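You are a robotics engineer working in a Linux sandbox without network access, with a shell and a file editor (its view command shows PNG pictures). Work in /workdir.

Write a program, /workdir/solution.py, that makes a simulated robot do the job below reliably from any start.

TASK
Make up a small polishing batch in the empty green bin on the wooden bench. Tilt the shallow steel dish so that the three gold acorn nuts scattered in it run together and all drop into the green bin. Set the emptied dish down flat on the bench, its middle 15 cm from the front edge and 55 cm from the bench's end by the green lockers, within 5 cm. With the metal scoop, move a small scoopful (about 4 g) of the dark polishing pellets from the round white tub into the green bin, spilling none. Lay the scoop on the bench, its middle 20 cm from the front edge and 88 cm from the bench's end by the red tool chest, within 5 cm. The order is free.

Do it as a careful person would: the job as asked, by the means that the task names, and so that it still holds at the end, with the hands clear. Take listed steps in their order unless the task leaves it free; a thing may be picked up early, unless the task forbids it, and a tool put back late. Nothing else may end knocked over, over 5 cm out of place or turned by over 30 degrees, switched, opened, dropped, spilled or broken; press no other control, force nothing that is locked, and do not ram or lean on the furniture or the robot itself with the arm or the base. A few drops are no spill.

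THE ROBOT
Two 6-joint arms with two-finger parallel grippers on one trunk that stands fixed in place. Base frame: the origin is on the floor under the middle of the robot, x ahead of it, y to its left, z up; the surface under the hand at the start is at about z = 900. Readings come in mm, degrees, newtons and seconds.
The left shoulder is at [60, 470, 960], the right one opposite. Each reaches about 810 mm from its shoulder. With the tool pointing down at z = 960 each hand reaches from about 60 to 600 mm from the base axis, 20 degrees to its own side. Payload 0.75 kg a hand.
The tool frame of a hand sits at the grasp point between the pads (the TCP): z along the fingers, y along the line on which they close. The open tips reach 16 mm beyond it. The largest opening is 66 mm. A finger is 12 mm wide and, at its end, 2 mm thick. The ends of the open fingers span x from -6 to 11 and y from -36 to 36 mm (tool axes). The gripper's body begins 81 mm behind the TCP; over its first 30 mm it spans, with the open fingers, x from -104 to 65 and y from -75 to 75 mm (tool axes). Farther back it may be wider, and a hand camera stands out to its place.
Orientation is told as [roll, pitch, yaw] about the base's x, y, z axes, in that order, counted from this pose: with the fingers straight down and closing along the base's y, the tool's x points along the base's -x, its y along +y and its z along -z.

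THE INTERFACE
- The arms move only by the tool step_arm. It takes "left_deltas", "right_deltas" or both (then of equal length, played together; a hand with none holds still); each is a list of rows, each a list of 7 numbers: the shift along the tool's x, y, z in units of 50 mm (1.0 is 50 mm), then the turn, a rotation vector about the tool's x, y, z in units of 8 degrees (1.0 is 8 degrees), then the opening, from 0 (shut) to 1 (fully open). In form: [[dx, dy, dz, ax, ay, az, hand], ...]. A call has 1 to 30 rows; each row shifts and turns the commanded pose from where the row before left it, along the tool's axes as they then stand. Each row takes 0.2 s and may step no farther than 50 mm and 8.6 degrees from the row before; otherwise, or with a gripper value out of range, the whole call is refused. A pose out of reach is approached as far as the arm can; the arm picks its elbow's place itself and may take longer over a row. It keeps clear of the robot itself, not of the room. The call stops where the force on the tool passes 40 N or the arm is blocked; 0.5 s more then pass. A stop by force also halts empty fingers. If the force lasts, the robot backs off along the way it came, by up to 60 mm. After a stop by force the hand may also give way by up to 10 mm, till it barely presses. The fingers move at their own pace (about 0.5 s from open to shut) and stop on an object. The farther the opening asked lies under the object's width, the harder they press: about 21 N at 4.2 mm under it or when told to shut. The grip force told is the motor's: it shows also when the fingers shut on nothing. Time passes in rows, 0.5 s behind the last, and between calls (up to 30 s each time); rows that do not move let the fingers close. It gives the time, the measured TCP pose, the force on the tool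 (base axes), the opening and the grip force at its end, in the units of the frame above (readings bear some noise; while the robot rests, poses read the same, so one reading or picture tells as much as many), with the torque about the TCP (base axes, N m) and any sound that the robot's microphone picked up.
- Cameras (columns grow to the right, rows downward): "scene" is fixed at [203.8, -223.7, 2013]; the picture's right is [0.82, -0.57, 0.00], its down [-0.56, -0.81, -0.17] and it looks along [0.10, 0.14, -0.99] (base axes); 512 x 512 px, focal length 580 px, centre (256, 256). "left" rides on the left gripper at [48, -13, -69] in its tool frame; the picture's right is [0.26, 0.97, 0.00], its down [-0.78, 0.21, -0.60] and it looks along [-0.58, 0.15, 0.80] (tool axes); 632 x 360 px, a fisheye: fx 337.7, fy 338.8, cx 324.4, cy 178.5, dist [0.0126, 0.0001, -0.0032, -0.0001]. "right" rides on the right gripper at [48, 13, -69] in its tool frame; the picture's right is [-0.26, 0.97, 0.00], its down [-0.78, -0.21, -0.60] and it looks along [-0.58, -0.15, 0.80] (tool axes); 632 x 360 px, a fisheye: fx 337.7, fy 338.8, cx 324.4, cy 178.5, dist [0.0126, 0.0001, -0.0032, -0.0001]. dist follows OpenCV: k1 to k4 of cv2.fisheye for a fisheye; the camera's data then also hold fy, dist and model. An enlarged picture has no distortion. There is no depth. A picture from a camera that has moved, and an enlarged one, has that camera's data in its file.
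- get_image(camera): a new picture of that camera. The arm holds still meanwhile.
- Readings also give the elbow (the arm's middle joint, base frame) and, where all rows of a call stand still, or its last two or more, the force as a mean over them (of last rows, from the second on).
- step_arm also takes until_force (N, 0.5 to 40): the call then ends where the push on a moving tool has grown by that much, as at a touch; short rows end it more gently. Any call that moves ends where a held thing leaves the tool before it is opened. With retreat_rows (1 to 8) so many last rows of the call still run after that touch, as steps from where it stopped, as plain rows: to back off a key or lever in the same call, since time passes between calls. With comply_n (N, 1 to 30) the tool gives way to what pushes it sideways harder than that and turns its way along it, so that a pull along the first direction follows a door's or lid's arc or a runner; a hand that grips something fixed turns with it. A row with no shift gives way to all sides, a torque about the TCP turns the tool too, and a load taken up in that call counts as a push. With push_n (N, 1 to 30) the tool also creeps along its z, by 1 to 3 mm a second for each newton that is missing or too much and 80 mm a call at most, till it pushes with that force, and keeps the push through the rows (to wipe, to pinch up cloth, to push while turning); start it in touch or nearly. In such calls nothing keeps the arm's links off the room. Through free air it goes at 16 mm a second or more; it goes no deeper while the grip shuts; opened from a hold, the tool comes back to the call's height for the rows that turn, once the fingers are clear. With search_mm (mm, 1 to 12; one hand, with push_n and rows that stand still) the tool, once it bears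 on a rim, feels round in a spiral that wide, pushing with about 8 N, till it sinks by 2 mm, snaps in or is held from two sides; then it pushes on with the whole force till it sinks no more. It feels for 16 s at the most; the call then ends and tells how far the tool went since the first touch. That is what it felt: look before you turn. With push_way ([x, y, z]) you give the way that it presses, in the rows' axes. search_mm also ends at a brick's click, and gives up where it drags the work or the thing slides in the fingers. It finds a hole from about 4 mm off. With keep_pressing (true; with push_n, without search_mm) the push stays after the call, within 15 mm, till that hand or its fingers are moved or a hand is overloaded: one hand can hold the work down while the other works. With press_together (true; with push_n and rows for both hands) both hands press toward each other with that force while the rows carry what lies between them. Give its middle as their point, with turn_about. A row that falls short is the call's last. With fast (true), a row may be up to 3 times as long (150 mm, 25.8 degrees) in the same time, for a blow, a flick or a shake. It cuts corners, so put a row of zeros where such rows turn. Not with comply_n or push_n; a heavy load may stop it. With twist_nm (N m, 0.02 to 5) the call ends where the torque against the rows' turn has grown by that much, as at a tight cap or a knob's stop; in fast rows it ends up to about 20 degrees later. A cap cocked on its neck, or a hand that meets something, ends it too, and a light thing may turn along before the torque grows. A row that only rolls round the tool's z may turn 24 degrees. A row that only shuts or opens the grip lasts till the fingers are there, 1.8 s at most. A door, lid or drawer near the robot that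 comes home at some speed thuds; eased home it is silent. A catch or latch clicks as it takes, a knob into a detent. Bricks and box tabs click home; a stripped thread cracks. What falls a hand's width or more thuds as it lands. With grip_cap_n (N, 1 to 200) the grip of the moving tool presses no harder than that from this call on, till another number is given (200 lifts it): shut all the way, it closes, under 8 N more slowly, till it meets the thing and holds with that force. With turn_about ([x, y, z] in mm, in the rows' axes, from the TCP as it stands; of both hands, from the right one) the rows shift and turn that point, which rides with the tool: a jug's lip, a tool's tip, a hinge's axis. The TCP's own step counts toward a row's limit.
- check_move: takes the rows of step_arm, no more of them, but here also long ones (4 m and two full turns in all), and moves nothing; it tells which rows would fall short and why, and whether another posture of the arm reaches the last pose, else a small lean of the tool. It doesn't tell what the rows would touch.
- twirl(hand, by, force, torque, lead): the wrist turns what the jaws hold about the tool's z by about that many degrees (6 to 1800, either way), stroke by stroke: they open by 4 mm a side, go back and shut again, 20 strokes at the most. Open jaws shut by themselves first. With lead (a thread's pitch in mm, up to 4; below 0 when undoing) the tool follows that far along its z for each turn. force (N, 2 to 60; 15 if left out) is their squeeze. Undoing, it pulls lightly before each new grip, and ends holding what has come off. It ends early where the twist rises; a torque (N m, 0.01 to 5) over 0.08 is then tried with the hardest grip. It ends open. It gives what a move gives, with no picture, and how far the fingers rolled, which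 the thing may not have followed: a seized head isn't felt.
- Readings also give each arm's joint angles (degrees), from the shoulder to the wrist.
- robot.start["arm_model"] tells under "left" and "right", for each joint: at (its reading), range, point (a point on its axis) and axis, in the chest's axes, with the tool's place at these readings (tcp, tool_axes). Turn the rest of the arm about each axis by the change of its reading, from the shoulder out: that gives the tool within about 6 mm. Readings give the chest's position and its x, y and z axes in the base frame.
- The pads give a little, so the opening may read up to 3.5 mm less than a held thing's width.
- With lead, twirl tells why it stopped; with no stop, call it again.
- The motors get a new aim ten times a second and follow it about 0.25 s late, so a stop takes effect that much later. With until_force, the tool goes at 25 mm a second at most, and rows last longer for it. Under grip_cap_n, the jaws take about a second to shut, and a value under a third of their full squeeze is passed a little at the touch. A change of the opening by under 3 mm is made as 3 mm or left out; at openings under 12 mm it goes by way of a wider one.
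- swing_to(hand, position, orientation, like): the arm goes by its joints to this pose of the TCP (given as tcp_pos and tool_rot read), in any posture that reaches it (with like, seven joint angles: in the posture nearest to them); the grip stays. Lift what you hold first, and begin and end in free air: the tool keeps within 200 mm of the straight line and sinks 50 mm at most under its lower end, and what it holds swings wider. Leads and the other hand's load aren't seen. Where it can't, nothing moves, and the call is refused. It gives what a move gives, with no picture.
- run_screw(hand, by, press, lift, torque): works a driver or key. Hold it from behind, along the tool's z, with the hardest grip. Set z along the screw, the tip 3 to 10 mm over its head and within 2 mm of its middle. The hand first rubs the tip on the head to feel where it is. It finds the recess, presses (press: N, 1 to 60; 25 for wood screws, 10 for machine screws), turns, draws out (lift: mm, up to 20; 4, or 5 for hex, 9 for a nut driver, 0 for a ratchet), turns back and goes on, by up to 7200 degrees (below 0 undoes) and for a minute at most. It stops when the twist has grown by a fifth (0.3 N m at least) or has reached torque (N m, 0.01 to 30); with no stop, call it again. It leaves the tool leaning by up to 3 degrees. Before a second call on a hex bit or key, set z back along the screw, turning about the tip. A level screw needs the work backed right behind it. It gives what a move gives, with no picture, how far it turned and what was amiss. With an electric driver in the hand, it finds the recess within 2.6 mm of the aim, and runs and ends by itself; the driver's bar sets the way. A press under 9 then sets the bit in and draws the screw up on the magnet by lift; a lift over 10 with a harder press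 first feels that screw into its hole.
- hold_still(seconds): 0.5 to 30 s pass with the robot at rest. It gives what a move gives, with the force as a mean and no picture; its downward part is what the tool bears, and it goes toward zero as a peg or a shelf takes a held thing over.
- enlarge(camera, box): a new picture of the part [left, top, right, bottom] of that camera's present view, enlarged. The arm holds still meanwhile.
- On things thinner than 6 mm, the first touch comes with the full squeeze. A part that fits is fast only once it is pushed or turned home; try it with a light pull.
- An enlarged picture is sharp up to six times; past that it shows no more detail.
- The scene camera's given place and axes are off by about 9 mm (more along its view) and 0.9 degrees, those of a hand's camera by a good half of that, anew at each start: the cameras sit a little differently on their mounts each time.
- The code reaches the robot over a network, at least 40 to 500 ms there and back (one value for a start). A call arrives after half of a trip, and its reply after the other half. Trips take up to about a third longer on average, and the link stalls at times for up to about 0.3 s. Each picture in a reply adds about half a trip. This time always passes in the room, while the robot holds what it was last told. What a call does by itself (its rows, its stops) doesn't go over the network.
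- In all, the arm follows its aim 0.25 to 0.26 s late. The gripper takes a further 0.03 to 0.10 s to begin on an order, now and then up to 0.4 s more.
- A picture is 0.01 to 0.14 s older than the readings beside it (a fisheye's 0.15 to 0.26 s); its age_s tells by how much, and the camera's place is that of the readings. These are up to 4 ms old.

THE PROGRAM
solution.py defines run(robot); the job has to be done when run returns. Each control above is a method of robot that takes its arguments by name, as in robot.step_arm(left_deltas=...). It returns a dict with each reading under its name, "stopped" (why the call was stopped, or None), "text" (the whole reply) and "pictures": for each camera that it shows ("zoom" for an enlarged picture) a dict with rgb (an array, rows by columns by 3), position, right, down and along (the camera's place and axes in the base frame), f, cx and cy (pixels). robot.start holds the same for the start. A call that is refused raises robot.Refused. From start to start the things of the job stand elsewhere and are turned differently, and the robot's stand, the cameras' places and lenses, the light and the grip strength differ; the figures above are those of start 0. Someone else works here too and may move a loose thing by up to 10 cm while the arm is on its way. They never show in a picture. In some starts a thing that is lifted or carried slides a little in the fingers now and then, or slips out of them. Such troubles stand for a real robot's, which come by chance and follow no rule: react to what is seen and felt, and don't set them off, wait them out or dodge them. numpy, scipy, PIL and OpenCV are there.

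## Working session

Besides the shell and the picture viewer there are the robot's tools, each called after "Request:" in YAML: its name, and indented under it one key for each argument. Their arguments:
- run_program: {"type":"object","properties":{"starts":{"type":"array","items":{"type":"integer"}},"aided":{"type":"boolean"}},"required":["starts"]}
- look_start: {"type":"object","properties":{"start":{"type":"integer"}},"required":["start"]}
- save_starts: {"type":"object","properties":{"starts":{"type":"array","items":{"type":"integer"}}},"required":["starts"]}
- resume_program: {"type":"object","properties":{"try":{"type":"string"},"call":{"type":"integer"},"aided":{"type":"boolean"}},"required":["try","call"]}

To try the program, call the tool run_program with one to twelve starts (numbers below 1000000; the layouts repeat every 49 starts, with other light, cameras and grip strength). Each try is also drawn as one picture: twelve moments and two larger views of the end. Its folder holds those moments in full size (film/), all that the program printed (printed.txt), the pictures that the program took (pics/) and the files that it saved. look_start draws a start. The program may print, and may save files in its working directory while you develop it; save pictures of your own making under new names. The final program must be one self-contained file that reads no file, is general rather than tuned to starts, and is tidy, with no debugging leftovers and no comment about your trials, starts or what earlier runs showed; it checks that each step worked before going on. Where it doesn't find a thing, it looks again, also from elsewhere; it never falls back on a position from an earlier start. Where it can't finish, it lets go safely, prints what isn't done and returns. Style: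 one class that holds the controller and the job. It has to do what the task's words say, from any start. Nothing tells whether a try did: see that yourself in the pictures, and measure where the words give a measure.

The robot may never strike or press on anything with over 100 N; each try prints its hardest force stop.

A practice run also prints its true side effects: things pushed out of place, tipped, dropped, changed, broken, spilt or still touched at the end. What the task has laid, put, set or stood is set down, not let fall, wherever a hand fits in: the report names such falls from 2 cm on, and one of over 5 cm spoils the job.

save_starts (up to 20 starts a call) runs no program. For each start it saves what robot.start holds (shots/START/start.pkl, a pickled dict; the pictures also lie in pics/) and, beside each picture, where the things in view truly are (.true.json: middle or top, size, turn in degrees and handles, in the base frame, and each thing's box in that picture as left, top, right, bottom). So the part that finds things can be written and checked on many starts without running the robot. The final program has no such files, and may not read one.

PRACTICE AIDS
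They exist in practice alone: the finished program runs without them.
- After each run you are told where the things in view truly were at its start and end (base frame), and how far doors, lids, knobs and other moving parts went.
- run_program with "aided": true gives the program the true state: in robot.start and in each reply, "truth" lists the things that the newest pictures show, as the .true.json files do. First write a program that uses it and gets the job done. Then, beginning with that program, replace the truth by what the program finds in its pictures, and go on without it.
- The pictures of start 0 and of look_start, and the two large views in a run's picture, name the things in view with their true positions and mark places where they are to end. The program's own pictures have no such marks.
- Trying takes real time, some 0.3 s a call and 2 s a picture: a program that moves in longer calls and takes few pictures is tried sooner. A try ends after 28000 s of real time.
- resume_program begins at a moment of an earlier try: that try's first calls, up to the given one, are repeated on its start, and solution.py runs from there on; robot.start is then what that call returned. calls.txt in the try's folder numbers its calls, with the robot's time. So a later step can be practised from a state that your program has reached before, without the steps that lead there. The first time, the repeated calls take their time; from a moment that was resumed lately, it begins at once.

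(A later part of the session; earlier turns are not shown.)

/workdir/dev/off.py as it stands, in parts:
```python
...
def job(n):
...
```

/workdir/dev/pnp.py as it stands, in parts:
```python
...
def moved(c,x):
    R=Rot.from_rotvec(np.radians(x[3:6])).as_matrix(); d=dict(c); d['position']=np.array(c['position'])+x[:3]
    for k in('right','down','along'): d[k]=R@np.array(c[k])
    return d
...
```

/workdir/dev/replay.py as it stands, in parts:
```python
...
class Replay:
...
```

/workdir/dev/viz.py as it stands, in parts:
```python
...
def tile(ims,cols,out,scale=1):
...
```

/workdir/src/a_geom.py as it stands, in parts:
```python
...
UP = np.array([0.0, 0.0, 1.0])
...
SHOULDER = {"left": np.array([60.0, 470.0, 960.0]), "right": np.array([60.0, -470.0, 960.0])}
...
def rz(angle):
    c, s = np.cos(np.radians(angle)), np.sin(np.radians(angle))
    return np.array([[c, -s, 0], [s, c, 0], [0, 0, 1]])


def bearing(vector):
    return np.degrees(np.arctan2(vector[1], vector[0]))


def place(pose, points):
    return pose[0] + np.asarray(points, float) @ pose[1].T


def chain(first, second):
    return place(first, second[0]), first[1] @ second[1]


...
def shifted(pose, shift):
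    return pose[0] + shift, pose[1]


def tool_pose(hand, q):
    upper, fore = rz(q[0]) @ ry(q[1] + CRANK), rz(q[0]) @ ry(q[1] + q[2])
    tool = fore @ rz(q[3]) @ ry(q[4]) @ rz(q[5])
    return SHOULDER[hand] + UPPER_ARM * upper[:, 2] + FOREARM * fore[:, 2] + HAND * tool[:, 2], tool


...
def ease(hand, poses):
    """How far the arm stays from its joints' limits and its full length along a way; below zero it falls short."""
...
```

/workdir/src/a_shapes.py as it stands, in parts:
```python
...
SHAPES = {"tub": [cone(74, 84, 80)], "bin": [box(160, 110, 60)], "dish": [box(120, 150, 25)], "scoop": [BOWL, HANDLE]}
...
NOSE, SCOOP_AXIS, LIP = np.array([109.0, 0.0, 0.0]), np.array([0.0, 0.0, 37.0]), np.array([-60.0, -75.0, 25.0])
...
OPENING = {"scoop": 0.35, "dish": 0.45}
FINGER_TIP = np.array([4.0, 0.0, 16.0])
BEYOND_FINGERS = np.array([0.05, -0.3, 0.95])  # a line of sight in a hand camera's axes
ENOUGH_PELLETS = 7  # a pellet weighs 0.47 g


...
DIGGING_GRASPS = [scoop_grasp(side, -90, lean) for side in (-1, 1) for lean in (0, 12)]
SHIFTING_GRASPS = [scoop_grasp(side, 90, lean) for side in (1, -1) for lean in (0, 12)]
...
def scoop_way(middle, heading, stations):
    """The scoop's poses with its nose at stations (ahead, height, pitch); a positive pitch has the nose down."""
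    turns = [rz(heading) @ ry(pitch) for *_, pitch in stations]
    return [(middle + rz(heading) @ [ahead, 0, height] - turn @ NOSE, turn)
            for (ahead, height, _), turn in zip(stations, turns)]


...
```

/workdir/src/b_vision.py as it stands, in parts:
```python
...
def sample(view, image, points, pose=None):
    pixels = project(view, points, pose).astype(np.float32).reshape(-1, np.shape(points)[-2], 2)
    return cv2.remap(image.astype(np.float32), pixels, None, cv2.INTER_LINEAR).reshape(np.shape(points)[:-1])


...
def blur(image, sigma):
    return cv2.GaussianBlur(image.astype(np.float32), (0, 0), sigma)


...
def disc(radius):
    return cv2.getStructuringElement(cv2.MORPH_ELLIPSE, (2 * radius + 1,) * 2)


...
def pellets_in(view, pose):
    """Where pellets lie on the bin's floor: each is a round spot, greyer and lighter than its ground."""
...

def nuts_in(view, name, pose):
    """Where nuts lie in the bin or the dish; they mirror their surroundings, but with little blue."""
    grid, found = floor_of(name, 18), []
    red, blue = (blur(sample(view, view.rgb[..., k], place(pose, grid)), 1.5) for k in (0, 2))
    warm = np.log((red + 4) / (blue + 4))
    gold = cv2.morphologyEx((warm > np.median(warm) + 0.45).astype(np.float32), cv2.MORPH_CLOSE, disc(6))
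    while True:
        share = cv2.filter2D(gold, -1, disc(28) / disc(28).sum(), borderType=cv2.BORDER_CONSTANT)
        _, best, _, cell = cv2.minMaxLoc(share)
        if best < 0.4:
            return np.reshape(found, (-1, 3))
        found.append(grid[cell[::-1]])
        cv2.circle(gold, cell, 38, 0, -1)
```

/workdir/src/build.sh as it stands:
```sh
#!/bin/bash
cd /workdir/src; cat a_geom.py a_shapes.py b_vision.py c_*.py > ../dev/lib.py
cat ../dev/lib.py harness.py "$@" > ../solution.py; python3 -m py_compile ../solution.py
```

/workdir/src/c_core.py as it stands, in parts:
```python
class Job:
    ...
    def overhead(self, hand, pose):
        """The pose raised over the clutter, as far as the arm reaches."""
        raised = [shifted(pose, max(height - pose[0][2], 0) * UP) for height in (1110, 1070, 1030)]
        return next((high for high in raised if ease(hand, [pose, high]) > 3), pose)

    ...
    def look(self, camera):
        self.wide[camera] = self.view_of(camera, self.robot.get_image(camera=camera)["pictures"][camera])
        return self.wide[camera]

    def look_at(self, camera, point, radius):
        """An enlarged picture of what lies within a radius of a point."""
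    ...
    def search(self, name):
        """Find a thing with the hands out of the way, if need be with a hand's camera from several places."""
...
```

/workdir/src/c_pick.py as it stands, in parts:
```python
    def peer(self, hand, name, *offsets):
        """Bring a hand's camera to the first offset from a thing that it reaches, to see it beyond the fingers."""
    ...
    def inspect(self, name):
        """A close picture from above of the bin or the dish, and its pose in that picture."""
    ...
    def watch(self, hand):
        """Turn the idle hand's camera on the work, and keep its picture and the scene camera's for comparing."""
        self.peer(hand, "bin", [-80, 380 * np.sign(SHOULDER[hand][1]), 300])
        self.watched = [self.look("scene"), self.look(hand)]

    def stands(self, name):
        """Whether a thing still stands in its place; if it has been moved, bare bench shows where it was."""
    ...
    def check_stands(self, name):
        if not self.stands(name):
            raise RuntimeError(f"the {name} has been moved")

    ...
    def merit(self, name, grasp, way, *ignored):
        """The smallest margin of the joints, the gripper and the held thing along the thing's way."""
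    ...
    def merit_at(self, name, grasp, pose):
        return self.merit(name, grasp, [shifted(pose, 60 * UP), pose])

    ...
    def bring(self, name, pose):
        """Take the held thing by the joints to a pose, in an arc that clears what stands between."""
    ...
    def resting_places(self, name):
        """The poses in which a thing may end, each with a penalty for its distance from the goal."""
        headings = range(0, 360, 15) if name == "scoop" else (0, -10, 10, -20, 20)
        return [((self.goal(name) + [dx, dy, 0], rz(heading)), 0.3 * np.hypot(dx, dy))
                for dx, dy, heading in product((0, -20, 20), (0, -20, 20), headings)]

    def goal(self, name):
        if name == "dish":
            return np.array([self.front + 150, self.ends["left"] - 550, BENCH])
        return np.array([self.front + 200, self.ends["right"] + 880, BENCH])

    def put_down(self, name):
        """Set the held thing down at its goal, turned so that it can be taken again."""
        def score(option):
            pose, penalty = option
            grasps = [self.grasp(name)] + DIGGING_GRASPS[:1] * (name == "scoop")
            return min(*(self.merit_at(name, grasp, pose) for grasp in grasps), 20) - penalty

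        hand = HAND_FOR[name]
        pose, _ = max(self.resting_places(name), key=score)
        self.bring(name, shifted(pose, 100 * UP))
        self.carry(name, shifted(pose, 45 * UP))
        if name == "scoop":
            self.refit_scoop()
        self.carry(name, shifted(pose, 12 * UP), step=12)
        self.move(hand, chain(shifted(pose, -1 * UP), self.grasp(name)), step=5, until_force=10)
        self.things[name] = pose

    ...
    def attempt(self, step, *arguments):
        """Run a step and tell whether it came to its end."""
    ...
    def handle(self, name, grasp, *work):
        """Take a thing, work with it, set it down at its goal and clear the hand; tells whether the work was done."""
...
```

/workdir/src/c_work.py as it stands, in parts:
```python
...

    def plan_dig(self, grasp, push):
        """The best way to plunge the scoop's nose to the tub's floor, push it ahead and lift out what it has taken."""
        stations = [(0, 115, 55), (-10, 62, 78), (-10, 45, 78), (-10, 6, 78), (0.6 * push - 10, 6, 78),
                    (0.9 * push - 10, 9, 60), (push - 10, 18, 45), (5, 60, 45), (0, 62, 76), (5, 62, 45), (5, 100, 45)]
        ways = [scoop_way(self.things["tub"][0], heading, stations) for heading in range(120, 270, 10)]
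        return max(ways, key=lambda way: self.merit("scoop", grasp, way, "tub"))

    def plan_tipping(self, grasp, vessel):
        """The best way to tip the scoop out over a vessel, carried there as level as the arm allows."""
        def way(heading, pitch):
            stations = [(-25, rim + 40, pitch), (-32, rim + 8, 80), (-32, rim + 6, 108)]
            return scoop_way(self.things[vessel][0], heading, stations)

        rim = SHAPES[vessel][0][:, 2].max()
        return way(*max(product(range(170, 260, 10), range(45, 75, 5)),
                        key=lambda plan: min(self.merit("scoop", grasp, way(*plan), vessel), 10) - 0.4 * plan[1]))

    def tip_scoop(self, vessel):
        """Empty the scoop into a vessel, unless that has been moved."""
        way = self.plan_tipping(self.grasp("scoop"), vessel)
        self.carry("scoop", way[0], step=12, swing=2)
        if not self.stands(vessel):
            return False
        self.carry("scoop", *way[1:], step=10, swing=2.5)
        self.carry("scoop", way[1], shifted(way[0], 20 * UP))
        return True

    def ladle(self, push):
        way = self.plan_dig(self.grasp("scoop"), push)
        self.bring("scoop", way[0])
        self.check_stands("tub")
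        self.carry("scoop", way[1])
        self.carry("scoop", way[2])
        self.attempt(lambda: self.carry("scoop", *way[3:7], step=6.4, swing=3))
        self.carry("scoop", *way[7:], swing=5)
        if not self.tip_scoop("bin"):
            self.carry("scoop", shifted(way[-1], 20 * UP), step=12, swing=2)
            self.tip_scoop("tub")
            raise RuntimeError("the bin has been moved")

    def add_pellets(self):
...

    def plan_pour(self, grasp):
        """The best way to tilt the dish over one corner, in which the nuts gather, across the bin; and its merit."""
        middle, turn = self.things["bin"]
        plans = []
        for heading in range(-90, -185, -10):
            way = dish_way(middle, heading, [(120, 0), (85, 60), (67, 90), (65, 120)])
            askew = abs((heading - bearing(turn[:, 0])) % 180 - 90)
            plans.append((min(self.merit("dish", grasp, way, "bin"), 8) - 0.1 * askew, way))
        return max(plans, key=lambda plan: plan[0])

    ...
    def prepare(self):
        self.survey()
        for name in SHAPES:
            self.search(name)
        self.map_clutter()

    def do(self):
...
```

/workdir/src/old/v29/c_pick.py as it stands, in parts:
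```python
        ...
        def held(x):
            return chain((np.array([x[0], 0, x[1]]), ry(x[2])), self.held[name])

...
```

View /workdir/dev/m.png

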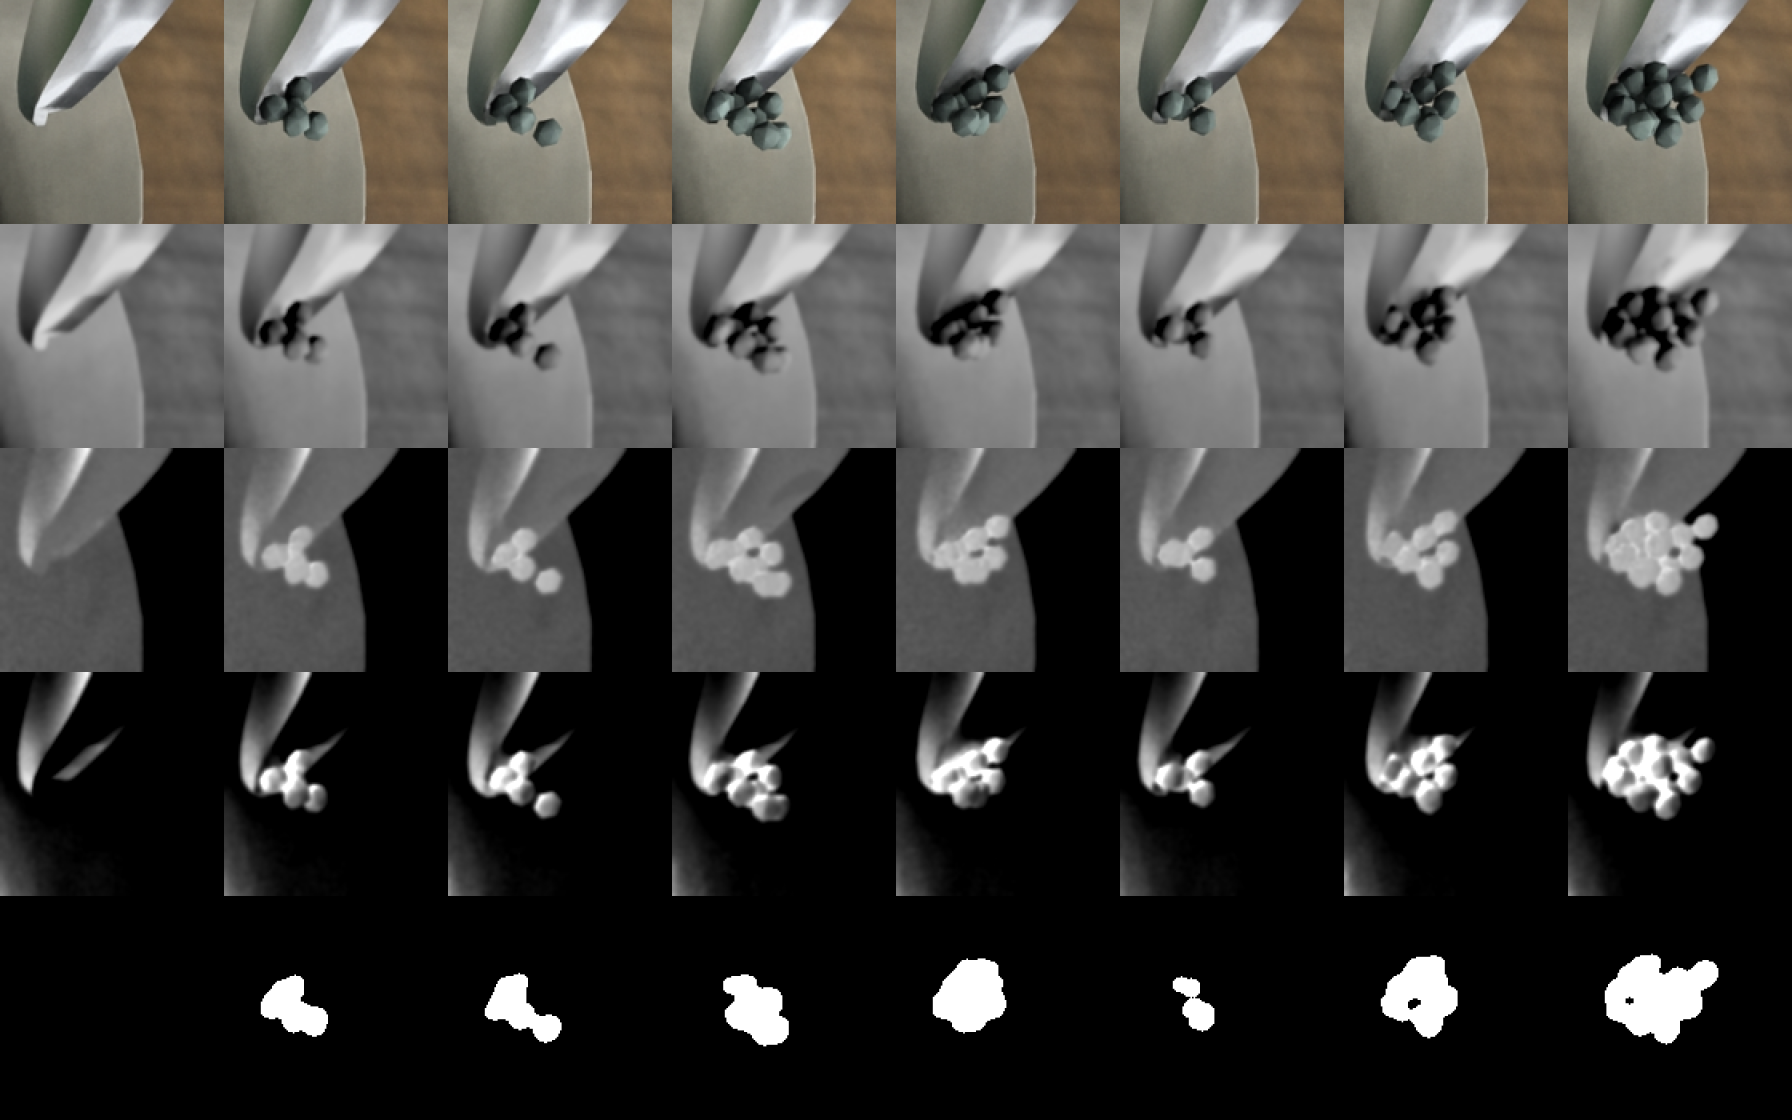

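```bash
cd /workdir/src; cat > /tmp/sub.py <<'E'
def sub(f,a,b):
    s=open(f).read(); assert s.count(a)==1,(f,a,s.count(a)); open(f,'w').write(s.replace(a,b))
def cut(f,a,b,new):
    s=open(f).read(); assert s.count(a)==1,(f,a,s.count(a)); i=s.index(a); k=s.index(b,i) if b else len(s); open(f,'w').write(s[:i]+new+s[k:])
E
python3 - <<'E'
import sys; sys.path.insert(0,'/tmp')
from sub import *
sub('b_vision.py','def nuts_in(','''def load_area(view, pose):
    """How many square mm at the scoop's nose show the greenish grey of the pellets, against the tub's wall."""
    steps = np.stack(np.meshgrid(*[np.arange(-32, 32, 0.5)] * 2), -1)
    grid = place(pose, [108, 0, 18]) + steps @ view.pose[1][:, :2].T
    tint = blur(sample(view, view.tone[..., 1] - view.tone[..., 0] / 2, grid), 1)
    tint /= np.percentile(tint[tint > 0.15], 35) if np.any(tint > 0.15) else 1
    pellets = (tint > 1.25) & (tint < 1.8) & (np.linalg.norm(steps, axis=2) < 28)
    return cv2.morphologyEx(pellets.astype(np.uint8), cv2.MORPH_OPEN, disc(5)).sum() / 4


def nuts_in(''')
cut('c_work.py','    def plan_dig(','    def plan_pour(','''    def plan_dig(self, grasp, push):
        """The best way to plunge the scoop's nose to the tub's floor, push it ahead and lift out what it has taken."""
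        stations = [(0, 115, 55), (-10, 62, 78), (-10, 45, 78), (-10, 6, 78), (0.6 * push - 10, 6, 78),
                    (0.9 * push - 10, 9, 60), (push - 10, 18, 45), (5, 60, 45), (0, 62, 78), (5, 62, 45), (0, 115, 55)]
        ways = [scoop_way(self.things["tub"][0], heading, stations) for heading in range(120, 270, 10)]
        return max(ways, key=lambda way: self.merit("scoop", grasp, way, "tub"))

    def plan_tipping(self, grasp, vessel):
        """The best way to tip the scoop out over a vessel, carried there as level as the arm allows."""
        def way(heading, pitch):
            stations = [(-15, rim + 30, pitch), (-24, rim + 12, 82), (-26, rim + 12, 114)]
            return scoop_way(self.things[vessel][0], heading, stations)

        rim = SHAPES[vessel][0][:, 2].max()
        return way(*max(product(range(170, 260, 10), range(45, 80, 5)),
                        key=lambda plan: min(self.merit("scoop", grasp, way(*plan), vessel), 8) - 0.3 * plan[1]))

    def tip_scoop(self, vessel):
        """Empty the scoop into a vessel, unless that has been moved."""
        way = self.plan_tipping(self.grasp("scoop"), vessel)
        self.carry("scoop", way[0], step=12, swing=2)
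        if not self.stands(vessel):
            return False
        self.carry("scoop", *way[1:], step=10, swing=2.5)
        self.robot.hold_still(seconds=1.5)
        self.carry("scoop", way[1], shifted(way[0], 20 * UP))
        return True

    def dig(self, push):
        way = self.plan_dig(self.grasp("scoop"), push)
        self.carry("scoop", way[0])
        self.check_stands("tub")
        self.carry("scoop", way[1])
        self.carry("scoop", way[2])
        self.attempt(lambda: self.carry("scoop", *way[3:7], step=6.4, swing=3))
        self.carry("scoop", *way[7:], swing=5)

    def ladle(self, least, most):
        """Dig till the scoop holds about the number of pellets asked for, and tip them into the bin."""
        def area():
            self.carry("scoop", shown, step=15, swing=4)
            pose = chain(self.pose("right"), self.held["scoop"])
            return load_area(self.look_at("left", place(pose, NOSE), 55), pose)

        poses = {heading: scoop_way(self.things["tub"][0], heading, [(5, 115, 55)])[0] for heading in range(160, 220, 5)}
        shown = poses[max(poses, key=lambda heading: min(self.merit("scoop", self.grasp("scoop"), [poses[heading]]), 10)
                          - 0.1 * abs(heading - 185))]
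        self.bring("scoop", shown)
        empty, load, extra = area(), 0, 0
        for digs in range(1, 13):
            self.dig(min(2 * (least - load) + extra, 22))
            before, load = load, (area() - empty) / PELLET_AREA
            extra = extra + 3 if load < before + 1 else 0
            if load > most:
                self.tip_scoop("tub")
                load = 0
            elif load >= least - max(digs - 6, 0):
                break
        if not self.tip_scoop("bin"):
            self.carry("scoop", shown, step=12, swing=2)
            self.tip_scoop("tub")
            raise RuntimeError("the bin has been moved")

    def add_pellets(self):
        """Move pellets till the bin holds a small scoopful."""
        count = len(pellets_in(*self.inspect("bin")))
        for _ in range(8):
            if count >= ENOUGH_PELLETS:
                return
            self.search("tub")
            scoop = self.search("scoop")
            grasp = max(DIGGING_GRASPS, key=lambda grasp: min(self.merit_at("scoop", grasp, scoop), 12))
            if self.merit_at("scoop", grasp, scoop) < -50:
                self.handle("scoop", max(SHIFTING_GRASPS, key=lambda grasp: self.merit_at("scoop", grasp, scoop)))
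                continue
            self.handle("scoop", grasp, self.ladle, ENOUGH_PELLETS - count, MOST_PELLETS - count)
            count = len(pellets_in(*self.inspect("bin")))
        if count < ENOUGH_PELLETS:
            raise RuntimeError(f"the bin holds only {count} pellets")

''')
sub('a_shapes.py','ENOUGH_PELLETS = 7  # a pellet weighs 0.47 g\n','ENOUGH_PELLETS, MOST_PELLETS = 7, 10.5  # a pellet weighs 0.47 g\nPELLET_AREA = 42.0  # what one adds to the picture of a load, in square mm\n')
sub('c_pick.py','''        self.peer(hand, "bin", [-80, 380 * np.sign(SHOULDER[hand][1]), 300])''','''        self.peer(hand, "bin", *WATCH_FROM[hand])''')
sub('a_shapes.py','FINGER_TIP =','WATCH_FROM = {"left": [[-130, 230, 420], [-100, 260, 380]], "right": [[-80, -380, 300]]}  # offsets from the bin\nFINGER_TIP =')
sub('c_pick.py','''        self.bring(name, shifted(pose, 100 * UP))
        self.carry(name, shifted(pose, 45 * UP))''','''        self.bring(name, chain(self.overhead(hand, chain(pose, self.grasp(name))), self.held[name]))
        self.carry(name, shifted(pose, 45 * UP))''')
sub('c_pick.py','''        return [((self.goal(name) + [dx, dy, 0], rz(heading)), 0.3 * np.hypot(dx, dy))
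                for dx, dy, heading in product((0, -20, 20), (0, -20, 20), headings)]''','''        return [((self.goal(name) + [dx, dy, 0], rz(heading)), 0.3 * np.hypot(dx, dy) + (name == "dish") * abs(heading))
                for dx, dy, heading in product((0, -20, 20), (0, -20, 20), headings)]''')
E
cat > x10.py <<'E'
def spy(j,extra=False):
    g=globals()
    def wrap(o,n,after):
        f=o[n] if isinstance(o,dict) else getattr(o,n)
        def w(*a,**k):
            r=f(*a,**k); after(r,*a); return r
        o.__setitem__(n,w) if isinstance(o,dict) else setattr(o,n,w)
    def mark(t,*x): j.marks.append((t,len(j.robot.calls)-1,*x)); print(t,end='; ')
    wrap(g,'pellets_in',lambda r,*a:mark('pel %d'%len(r)))
    wrap(g,'load_area',lambda r,v,p:mark('a%d'%r,v.pose,p))
    wrap(g,'nuts_in',lambda r,v,n,p:mark('%s nuts %d'%(n,len(r))))
    wrap(j,'release',lambda r,n:print('#%d'%len(j.robot.calls),end=' '))
    f=j.dig
    def dig(p): print('p%.0f'%p,end=' '); f(p)
    j.dig=dig
    f2=j.tip_scoop; f3=j.carry
    def tip(v):
        print('tip',v,end='; ')
        def carry(*a,**k):
            f3(*a,**k); j.look_at('left',place(chain(j.pose('right'),j.held['scoop']),NOSE)-20*UP,90); j.marks.append(('t',len(j.robot.calls)-1))
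        if extra and v=='bin': j.carry=carry
        try: return f2(v)
        finally: j.carry=f3
    j.tip_scoop=tip
def experiment(j):
    spy(j); j.do(); print()
E
cat > x12.py <<'E'
def experiment(j):
    spy(j,True); j.prepare(); j.attempt(j.add_pellets); print()
E
./build.sh x10.py x12.py; cd ../dev; cat > q9.py <<'E'
from off import *
import sys
hd=lambda p:round((bearing(p[1][:,1])-90)%360); pit=lambda p:round(-np.degrees(np.arcsin(p[1][2,0])))
for n in range(int(sys.argv[1]),int(sys.argv[2])):
    j=job(n); s=j.things['scoop']; j.view=j.look('left'); o=[]
    j.swing=lambda g:o.append(g['left']); j.peer('left','bin',*WATCH_FROM['left']); e=ease('left',[tool_pose('left',o[0])])
    g=max(DIGGING_GRASPS,key=lambda g:min(j.merit_at('scoop',g,s),12))
    w2=j.plan_tipping(g,'bin'); m2=j.merit('scoop',g,w2,'bin')
    poses={h:scoop_way(j.things["tub"][0],h,[(5,115,55)])[0] for h in range(160,220,5)}
    h=max(poses,key=lambda h:min(j.merit("scoop",g,[poses[h]]),10)-.1*abs(h-185))
    print(n,'watch',round(e),'show',h,round(j.merit('scoop',g,[j.plan_dig(g,10)[0],poses[h]],'tub')),'tr',round(j.merit('scoop',g,[poses[h],w2[0]])),'dump',round(m2),hd(w2[0]),pit(w2[0]),end=' | ')
E
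(python3 q9.py 0 25 > /tmp/a & python3 q9.py 25 49 > /tmp/b; wait; cat /tmp/a /tmp/b)
```

```text
0 watch 52 show 185 43 tr 16 dump 16 210 55 | 1 watch 53 show 185 43 tr 9 dump 9 200 60 | 2 watch 46 show 185 33 tr 14 dump 14 210 65 | 3 watch 48 show 185 44 tr 14 dump 14 220 50 | 4 watch 9 show 185 44 tr 10 dump 10 210 60 | 5 watch 45 show 185 45 tr 13 dump 13 210 65 | 6 watch 42 show 185 28 tr 10 dump 8 220 70 | 7 watch 51 show 185 44 tr 21 dump 21 200 65 | 8 watch 53 show 185 21 tr 9 dump 9 220 55 | 9 watch 53 show 185 39 tr 10 dump 10 210 60 | 10 watch 9 show 185 39 tr 11 dump 11 220 70 | 11 watch 31 show 185 48 tr 15 dump 15 180 45 | 12 watch 54 show 185 16 tr 10 dump 10 210 55 | 13 watch 10 show 185 37 tr 9 dump 9 220 55 | 14 watch 54 show 185 24 tr 10 dump 10 170 45 | 15 watch 48 show 185 36 tr 20 dump 9 220 65 | 16 watch 54 show 185 35 tr 15 dump 11 230 50 | 17 watch 51 show 185 43 tr 16 dump 16 210 45 | 18 watch 42 show 185 34 tr 15 dump 11 210 75 | 19 watch 54 show 185 29 tr 15 dump 15 220 55 | 20 watch 47 show 185 41 tr 22 dump 17 210 70 | 21 watch 52 show 185 40 tr 21 dump 21 200 60 | 22 watch 54 show 185 43 tr 8 dump 8 220 50 | 23 watch 50 show 185 38 tr 17 dump 17 210 60 | 24 watch 51 show 185 42 tr 16 dump 15 220 55 | 25 watch 51 show 185 2 tr 17 dump 17 210 60 | 26 watch 52 show 185 42 tr 15 dump 15 210 60 | 27 watch 41 show 185 40 tr 13 dump 13 190 75 | 28 watch 9 show 185 17 tr 9 dump 9 230 55 | 29 watch 42 show 185 17 tr 8 dump 8 220 60 | 30 watch 52 show 185 38 tr 19 dump 19 210 60 | 31 watch 51 show 185 45 tr 17 dump 11 210 60 | 32 watch 52 show 185 10 tr 16 dump 16 210 55 | 33 watch 49 show 185 7 tr 11 dump 11 220 65 | 34 watch 50 show 185 36 tr 8 dump 8 200 65 | 35 watch 52 show 185 44 tr 16 dump 16 210 45 | 36 watch 50 show 185 46 tr 17 dump 8 220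 60 | 37 watch 55 show 185 43 tr 13 dump 13 210 50 | 38 watch 52 show 185 43 tr 16 dump 16 210 45 | 39 watch 42 show 185 25 tr 11 dump 11 220 65 | 40 watch 53 show 185 5 tr 9 dump 9 200 70 | 41 watch 46 show 185 43 tr 16 dump 16 220 60 | 42 watch 54 show 185 36 tr 16 dump 16 210 55 | 43 watch 42 show 185 40 tr 11 dump 11 220 65 | 44 watch 53 show 185 40 tr 11 dump 11 210 60 | 45 watch 54 show 185 41 tr 12 dump 12 200 45 | 46 watch 44 show 185 42 tr 8 dump 8 210 55 | 47 watch 55 show 185 37 tr 7 dump 7 220 50 | 48 watch 42 show 185 46 tr 15 dump 15 210 75 | 
```

```bash
cd /workdir/src; python3 - <<'E'
import sys; sys.path.insert(0,'/tmp')
from sub import *
cut('c_work.py','        poses = {heading: scoop_way','        self.bring("scoop", shown)','''        shown, = scoop_way(self.things["tub"][0], 185, [(5, 115, 55)])
''')
E
./build.sh x10.py x12.py
```

```text
(no output)
```

Request:
run_program:
  starts: [6,18,39,34,0,21]
  aided: true

```text
start 6: the program ran to its end; ended at 332 s after 196 calls; force stops 0; side effects: none; picture: runs/031_start6/film.png
truly, at the start (base frame, mm): parts dish middle [470.0, 250.0, 912.0], turned 0.0 degrees; finished bin middle [470.0, 80.0, 930.0], turned 90.0 degrees; tarnished acorn nut middle [440.0, 270.0, 919.0], turned 0.0 degrees; tarnished acorn nut middle [470.0, 225.0, 919.0], turned 0.0 degrees; tarnished acorn nut middle [500.0, 270.0, 919.0], turned 0.0 degrees; main bench top top [730.0, -150.0, 900.0], turned -90.0 degrees; flour scoop middle [532.0, -316.0, 921.0], turned 179.0 degrees; tub of tumbling media middle [479.0, -96.0, 940.0], turned -79.0 degrees; idle screw middle [649.0, -300.0, 970.0], turned to 0.0 degrees (shut 0.0, open 180.0); bearing drawer middle [490.0, -394.0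, 767.0], slid to 0.0 (shut 0.0, open 304.0); used spark plug middle [690.0, 470.0, 944.0], turned 0.0 degrees; sooty spark plug middle [690.0, 430.0, 944.0], turned 0.0 degrees; new spark plug middle [690.0, 510.0, 944.0], turned 0.0 degrees; relay drawer middle [490.0, 583.0, 767.0], slid to 0.0 (shut 0.0, open 304.0)
truly, at the end (base frame, mm): parts dish middle [470.0, 250.0, 912.0], turned 0.0 degrees; finished bin middle [470.0, 80.0, 930.0], turned 90.0 degrees; tarnished acorn nut middle [440.0, 270.0, 919.0], turned 0.0 degrees; tarnished acorn nut middle [470.0, 225.0, 919.0], turned 0.0 degrees; tarnished acorn nut middle [500.0, 270.0, 919.0], turned 0.0 degrees; main bench top top [730.0, -150.0, 900.0], turned -90.0 degrees; flour scoop middle [527.0, -314.0, 921.0], turned -179.0 degrees; tub of tumbling media middle [479.0, -96.0, 940.0], turned -79.0 degrees
truly, parts that move: idle screw turns from 0 (shut) to 180 (open) degrees: 0 at the start, 0 to 0.2 on the way, 0.2 at the end; bearing drawer slides from 0 (shut) to 304 (open) mm: 0 at the start, 0 to 0 on the way, 0 at the end; relay drawer slides from 0 (shut) to 304 (open) mm: 0 at the start, 0 to 0 on the way, 0 at the end; choke knob slides from 0 (shut) to 15 (open) mm: -0 at the start, -0 to -0 on the way, -0 at the end; fuse drawer slides from 0 (shut) to 304 (open) mm: 0 at the start, 0 to 0 on the way, 0 at the end; supply switch turns from 0 (shut) to 50 (open) degrees: -0 at the start, -0 to -0 on the way, -0 at the end; voltage dial turns from 0 (shut) to 180 (open) degrees: 0 at the start, 0 to 0 on the way, 0 at the end
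pel 0; a0; p14 a0; p17 a0; p20 a0; p22 a0; p22 a0; p22 a0; p22 a0; p22 a0; p22 a0; p22 a0; p22 a0; p22 a0; tip bin; #192 pel 21;

start 18: the program ran to its end; ended at 350 s after 198 calls; force stops 0; side effects: none; picture: runs/031_start18/film.png
truly, at the start (base frame, mm): parts dish middle [470.0, 250.0, 912.0], turned 0.0 degrees; finished bin middle [470.0, 80.0, 930.0], turned 90.0 degrees; tarnished acorn nut middle [440.0, 270.0, 919.0], turned 0.0 degrees; tarnished acorn nut middle [470.0, 225.0, 919.0], turned 0.0 degrees; tarnished acorn nut middle [500.0, 270.0, 919.0], turned 0.0 degrees; main bench top top [730.0, -150.0, 900.0], turned -90.0 degrees; flour scoop middle [434.0, -311.0, 921.0], turned 23.0 degrees; tub of tumbling media middle [417.0, -77.0, 940.0], turned 89.0 degrees; idle screw middle [649.0, -300.0, 970.0], turned to 0.0 degrees (shut 0.0, open 180.0); bearing drawer middle [490.0, -394.0, 767.0], slid to 0.0 (shut 0.0, open 304.0); used spark plug middle [690.0, 470.0, 944.0], turned 0.0 degrees; sooty spark plug middle [690.0, 430.0, 944.0], turned 0.0 degrees; new spark plug middle [690.0, 510.0, 944.0], turned 0.0 degrees
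truly, at the end (base frame, mm): parts dish middle [470.0, 250.0, 912.0], turned 0.0 degrees; finished bin middle [470.0, 80.0, 930.0], turned 90.0 degrees; tarnished acorn nut middle [440.0, 270.0, 919.0], turned 0.0 degrees; tarnished acorn nut middle [470.0, 225.0, 919.0], turned 0.0 degrees; tarnished acorn nut middle [500.0, 270.0, 919.0], turned 0.0 degrees; main bench top top [730.0, -150.0, 900.0], turned -90.0 degrees; flour scoop middle [523.0, -316.0, 921.0], turned -150.0 degrees; tub of tumbling media middle [417.0, -77.0, 940.0], turned 89.0 degrees
truly, parts that move: idle screw turns from 0 (shut) to 180 (open) degrees: 0 at the start, 0 to 0 on the way, 0 at the end; bearing drawer slides from 0 (shut) to 304 (open) mm: 0 at the start, 0 to 0 on the way, 0 at the end; choke knob slides from 0 (shut) to 15 (open) mm: -0 at the start, -0 to -0 on the way, -0 at the end; fuse drawer slides from 0 (shut) to 304 (open) mm: 0 at the start, 0 to 0 on the way, 0 at the end; relay drawer slides from 0 (shut) to 304 (open) mm: 0 at the start, 0 to 0 on the way, 0 at the end; supply switch turns from 0 (shut) to 50 (open) degrees: -0 at the start, -0 to -0 on the way, -0 at the end
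pel 0; a0; p14 a0; p17 a0; p20 a0; p22 a0; p22 a0; p22 a0; p22 a0; p22 a0; p22 a0; p22 a0; p22 a0; p22 a0; tip bin; #194 pel 23;

start 39: the program ran to its end; ended at 202 s after 125 calls; force stops 0; side effects: none; picture: runs/031_start39/film.png
truly, at the start (base frame, mm): parts dish middle [420.0, 250.0, 912.0], turned 0.0 degrees; finished bin middle [420.0, 80.0, 930.0], turned 90.0 degrees; tarnished acorn nut middle [390.0, 270.0, 919.0], turned 0.0 degrees; tarnished acorn nut middle [420.0, 225.0, 919.0], turned 0.0 degrees; tarnished acorn nut middle [450.0, 270.0, 919.0], turned 0.0 degrees; main bench top top [680.0, -150.0, 900.0], turned -90.0 degrees; flour scoop middle [437.0, -280.0, 921.0], turned -154.0 degrees; tub of tumbling media middle [420.0, -90.0, 940.0], turned 0.0 degrees; idle screw middle [599.0, -300.0, 970.0], turned to 0.0 degrees (shut 0.0, open 180.0); used spark plug middle [640.0, 470.0, 944.0], turned 0.0 degrees; new spark plug middle [640.0, 510.0, 944.0], turned 0.0 degrees; sooty spark plug middle [640.0, 430.0, 944.0], turned 0.0 degrees; horn fuse middle [650.0, -464.0, 937.0], turned -90.0 degrees; lamp fuse middle [650.0, -510.0, 937.0], turned -90.0 degrees; carburettor top middle [650.0, -300.0, 1025.0], turned -90.0 degrees; fan fuse middle [650.0, -556.0, 937.0], turned -90.0 degrees
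truly, at the end (base frame, mm): parts dish middle [420.0, 250.0, 912.0], turned 0.0 degrees; finished bin middle [420.0, 80.0, 930.0], turned 90.0 degrees; tarnished acorn nut middle [390.0, 270.0, 919.0], turned 0.0 degrees; tarnished acorn nut middle [420.0, 225.0, 919.0], turned 0.0 degrees; tarnished acorn nut middle [450.0, 270.0, 919.0], turned 0.0 degrees; main bench top top [680.0, -150.0, 900.0], turned -90.0 degrees; flour scoop middle [485.0, -317.0, 921.0], turned 45.0 degrees; tub of tumbling media middle [420.0, -90.0, 940.0], turned 0.0 degrees
truly, parts that move: idle screw turns from 0 (shut) to 180 (open) degrees: 0 at the start, 0 to 0 on the way, 0 at the end; bearing drawer slides from 0 (shut) to 304 (open) mm: 0 at the start, 0 to 0 on the way, 0 at the end; choke knob slides from 0 (shut) to 15 (open) mm: -0 at the start, -0 to -0 on the way, -0 at the end; fuse drawer slides from 0 (shut) to 304 (open) mm: 0 at the start, 0 to 0 on the way, 0 at the end; supply switch turns from 0 (shut) to 50 (open) degrees: -0 at the start, -0 to -0 on the way, -0 at the end; voltage dial turns from 0 (shut) to 180 (open) degrees: 0 at the start, 0 to 0 on the way, 0 at the end
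pel 0; Interrupted: the scoop has been moved
#64 pel 0; a0; p14 a385; tip bin; #121 pel 10;

start 34: the program ran to its end; ended at 387 s after 197 calls; force stops 0; side effects: none; picture: runs/031_start34/film.png
truly, at the start (base frame, mm): parts dish middle [470.0, 200.0, 912.0], turned 0.0 degrees; finished bin middle [471.0, 19.0, 930.0], turned 88.0 degrees; tarnished acorn nut middle [440.0, 220.0, 919.0], turned 0.0 degrees; tarnished acorn nut middle [470.0, 175.0, 919.0], turned 0.0 degrees; tarnished acorn nut middle [500.0, 220.0, 919.0], turned 0.0 degrees; main bench top top [730.0, -200.0, 900.0], turned -90.0 degrees; flour scoop middle [442.0, -418.0, 921.0], turned -99.0 degrees; tub of tumbling media middle [470.0, -140.0, 940.0], turned 0.0 degrees; idle screw middle [649.0, -350.0, 970.0], turned to 0.0 degrees (shut 0.0, open 180.0); bearing drawer middle [490.0, -444.0, 767.0], slid to 0.0 (shut 0.0, open 304.0); carburettor top middle [700.0, -350.0, 1025.0], turned -90.0 degrees; relay drawer middle [490.0, 533.0, 767.0], slid to 0.0 (shut 0.0, open 304.0); new spark plug middle [690.0, 460.0, 944.0], turned 0.0 degrees; used spark plug middle [690.0, 420.0, 944.0], turned 0.0 degrees
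truly, at the end (base frame, mm): parts dish middle [470.0, 200.0, 912.0], turned 0.0 degrees; finished bin middle [471.0, 19.0, 930.0], turned 88.0 degrees; tarnished acorn nut middle [440.0, 220.0, 919.0], turned 0.0 degrees; tarnished acorn nut middle [470.0, 175.0, 919.0], turned 0.0 degrees; tarnished acorn nut middle [500.0, 220.0, 919.0], turned 0.0 degrees; main bench top top [730.0, -200.0, 900.0], turned -90.0 degrees; flour scoop middle [527.0, -370.0, 921.0], turned 135.0 degrees; tub of tumbling media middle [470.0, -140.0, 940.0], turned 0.0 degrees
truly, parts that move: idle screw turns from 0 (shut) to 180 (open) degrees: 0 at the start, 0 to 0 on the way, 0 at the end; bearing drawer slides from 0 (shut) to 304 (open) mm: 0 at the start, 0 to 0 on the way, 0 at the end; relay drawer slides from 0 (shut) to 304 (open) mm: 0 at the start, 0 to 0 on the way, 0 at the end; choke knob slides from 0 (shut) to 15 (open) mm: -0 at the start, -0 to -0 on the way, -0 at the end; fuse drawer slides from 0 (shut) to 304 (open) mm: 0 at the start, 0 to 0 on the way, 0 at the end; supply switch turns from 0 (shut) to 50 (open) degrees: -0 at the start, -0 to -0 on the way, -0 at the end; voltage dial turns from 0 (shut) to 180 (open) degrees: 0 at the start, 0 to 0 on the way, 0 at the end
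pel 0; a0; p14 a0; p17 a0; p20 a0; p22 a0; p22 a0; p22 a0; p22 a0; p22 a0; p22 a0; p22 a0; p22 a0; p22 a0; tip bin; #193 pel 25;

start 0: the program ran to its end; ended at 385 s after 197 calls; force stops 0; side effects: none; picture: runs/031_start0/film.png
truly, at the start (base frame, mm): parts dish middle [370.0, 200.0, 912.0], turned 0.0 degrees; finished bin middle [370.0, 30.0, 930.0], turned 90.0 degrees; tarnished acorn nut middle [340.0, 220.0, 919.0], turned 0.0 degrees; tarnished acorn nut middle [370.0, 175.0, 919.0], turned 0.0 degrees; tarnished acorn nut middle [400.0, 220.0, 919.0], turned 0.0 degrees; main bench top top [630.0, -200.0, 900.0], turned -90.0 degrees; flour scoop middle [361.0, -332.0, 921.0], turned 177.0 degrees; tub of tumbling media middle [330.0, -127.0, 940.0], turned 92.0 degrees; idle screw middle [549.0, -350.0, 970.0], turned to 0.0 degrees (shut 0.0, open 180.0); carburettor top middle [600.0, -350.0, 1025.0], turned -90.0 degrees; new spark plug middle [590.0, 460.0, 944.0], turned 0.0 degrees; used spark plug middle [590.0, 420.0, 944.0], turned 0.0 degrees; horn fuse middle [600.0, -514.0, 937.0], turned -90.0 degrees; choke knob middle [628.0, -388.0, 998.0], slid to -0.0 (shut 0.0, open 15.0); sooty spark plug middle [590.0, 380.0, 944.0], turned 0.0 degrees; lamp fuse middle [600.0, -560.0, 937.0], turned -90.0 degrees
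truly, at the end (base frame, mm): parts dish middle [370.0, 200.0, 912.0], turned 0.0 degrees; finished bin middle [370.0, 30.0, 930.0], turned 90.0 degrees; tarnished acorn nut middle [340.0, 220.0, 919.0], turned 0.0 degrees; tarnished acorn nut middle [370.0, 175.0, 919.0], turned 0.0 degrees; tarnished acorn nut middle [400.0, 220.0, 919.0], turned 0.0 degrees; main bench top top [630.0, -200.0, 900.0], turned -90.0 degrees; flour scoop middle [435.0, -363.0, 921.0], turned 75.0 degrees; tub of tumbling media middle [330.0, -127.0, 940.0], turned 92.0 degrees
truly, parts that move: idle screw turns from 0 (shut) to 180 (open) degrees: 0 at the start, 0 to 0 on the way, 0 at the end; choke knob slides from 0 (shut) to 15 (open) mm: -0 at the start, -0 to -0 on the way, -0 at the end; remote button slides from 0 (shut) to 5 (open) mm: -0 at the start, -0 to -0 on the way, -0 at the end; fuse drawer slides from 0 (shut) to 304 (open) mm: 0 at the start, 0 to 0 on the way, 0 at the end; supply switch turns from 0 (shut) to 50 (open) degrees: -0 at the start, -0 to -0 on the way, -0 at the end; bearing drawer slides from 0 (shut) to 304 (open) mm: 0 at the start, 0 to 0 on the way, 0 at the end; voltage dial turns from 0 (shut) to 180 (open) degrees: 0 at the start, 0 to 0 on the way, 0 at the end
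pel 0; a0; p14 a0; p17 a0; p20 a0; p22 a0; p22 a0; p22 a0; p22 a0; p22 a0; p22 a0; p22 a0; p22 a0; p22 a0; tip bin; #193 pel 21;

start 21: the program ran to its end; ended at 360 s after 196 calls; force stops 0; side effects: none; picture: runs/031_start21/film.png
truly, at the start (base frame, mm): parts dish middle [370.0, 200.0, 912.0], turned 0.0 degrees; finished bin middle [370.0, 30.0, 930.0], turned 90.0 degrees; tarnished acorn nut middle [340.0, 220.0, 919.0], turned 0.0 degrees; tarnished acorn nut middle [370.0, 175.0, 919.0], turned 0.0 degrees; tarnished acorn nut middle [400.0, 220.0, 919.0], turned 0.0 degrees; main bench top top [630.0, -200.0, 900.0], turned -90.0 degrees; flour scoop middle [410.0, -384.0, 921.0], turned -27.0 degrees; tub of tumbling media middle [297.0, -134.0, 940.0], turned 2.0 degrees; idle screw middle [549.0, -350.0, 970.0], turned to 0.0 degrees (shut 0.0, open 180.0); carburettor top middle [600.0, -350.0, 1025.0], turned -90.0 degrees; new spark plug middle [590.0, 460.0, 944.0], turned 0.0 degrees; used spark plug middle [590.0, 420.0, 944.0], turned 0.0 degrees; horn fuse middle [600.0, -514.0, 937.0], turned -90.0 degrees; choke knob middle [628.0, -388.0, 998.0], slid to -0.0 (shut 0.0, open 15.0); sooty spark plug middle [590.0, 380.0, 944.0], turned 0.0 degrees; lamp fuse middle [600.0, -560.0, 937.0], turned -90.0 degrees
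truly, at the end (base frame, mm): parts dish middle [370.0, 200.0, 912.0], turned 0.0 degrees; finished bin middle [370.0, 30.0, 930.0], turned 90.0 degrees; tarnished acorn nut middle [340.0, 220.0, 919.0], turned 0.0 degrees; tarnished acorn nut middle [370.0, 175.0, 919.0], turned 0.0 degrees; tarnished acorn nut middle [400.0, 220.0, 919.0], turned 0.0 degrees; main bench top top [630.0, -200.0, 900.0], turned -90.0 degrees; flour scoop middle [414.0, -357.0, 921.0], turned 180.0 degrees; tub of tumbling media middle [298.0, -134.0, 940.0], turned 2.0 degrees
truly, parts that move: idle screw turns from 0 (shut) to 180 (open) degrees: 0 at the start, 0 to 0 on the way, 0 at the end; choke knob slides from 0 (shut) to 15 (open) mm: -0 at the start, -0 to -0 on the way, -0 at the end; remote button slides from 0 (shut) to 5 (open) mm: -0 at the start, -0 to -0 on the way, -0 at the end; fuse drawer slides from 0 (shut) to 304 (open) mm: 0 at the start, 0 to 0 on the way, 0 at the end; supply switch turns from 0 (shut) to 50 (open) degrees: -0 at the start, -0 to -0 on the way, -0 at the end; bearing drawer slides from 0 (shut) to 304 (open) mm: 0 at the start, 0 to 0 on the way, 0 at the end; voltage dial turns from 0 (shut) to 180 (open) degrees: 0 at the start, 0 to 0 on the way, 0 at the end
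pel 0; a0; p14 a0; p17 a0; p20 a0; p22 a0; p22 a0; p22 a0; p22 a0; p22 a0; p22 a0; p22 a0; p22 a0; p22 a0; tip bin; #192 pel 25;
```

```bash
cd /workdir/dev; cat > q10.py <<'E'
from replay import *
import sys
ims=[]
for run in sys.argv[1:]:
    D=Replay(run).D; A=[m for m in D['marks'] if m[0][0]=='a']
    pic=lambda i:list(D['calls'][i][2]['pictures'].values())[0]['rgb']
    w=[c for c in D['calls'][:A[1][1]] if c[0]=='get_image' and c[1]['camera']=='left'][-1][2]['pictures']['left']['rgb']
    ims+=[w,pic(A[1][1]),pic(A[-1][1])]
tile(ims,3,'m.png',.7)
E
rm -f m.png; python3 q10.py 031_start{6,39,0,21}
```

```text
(no output)
```

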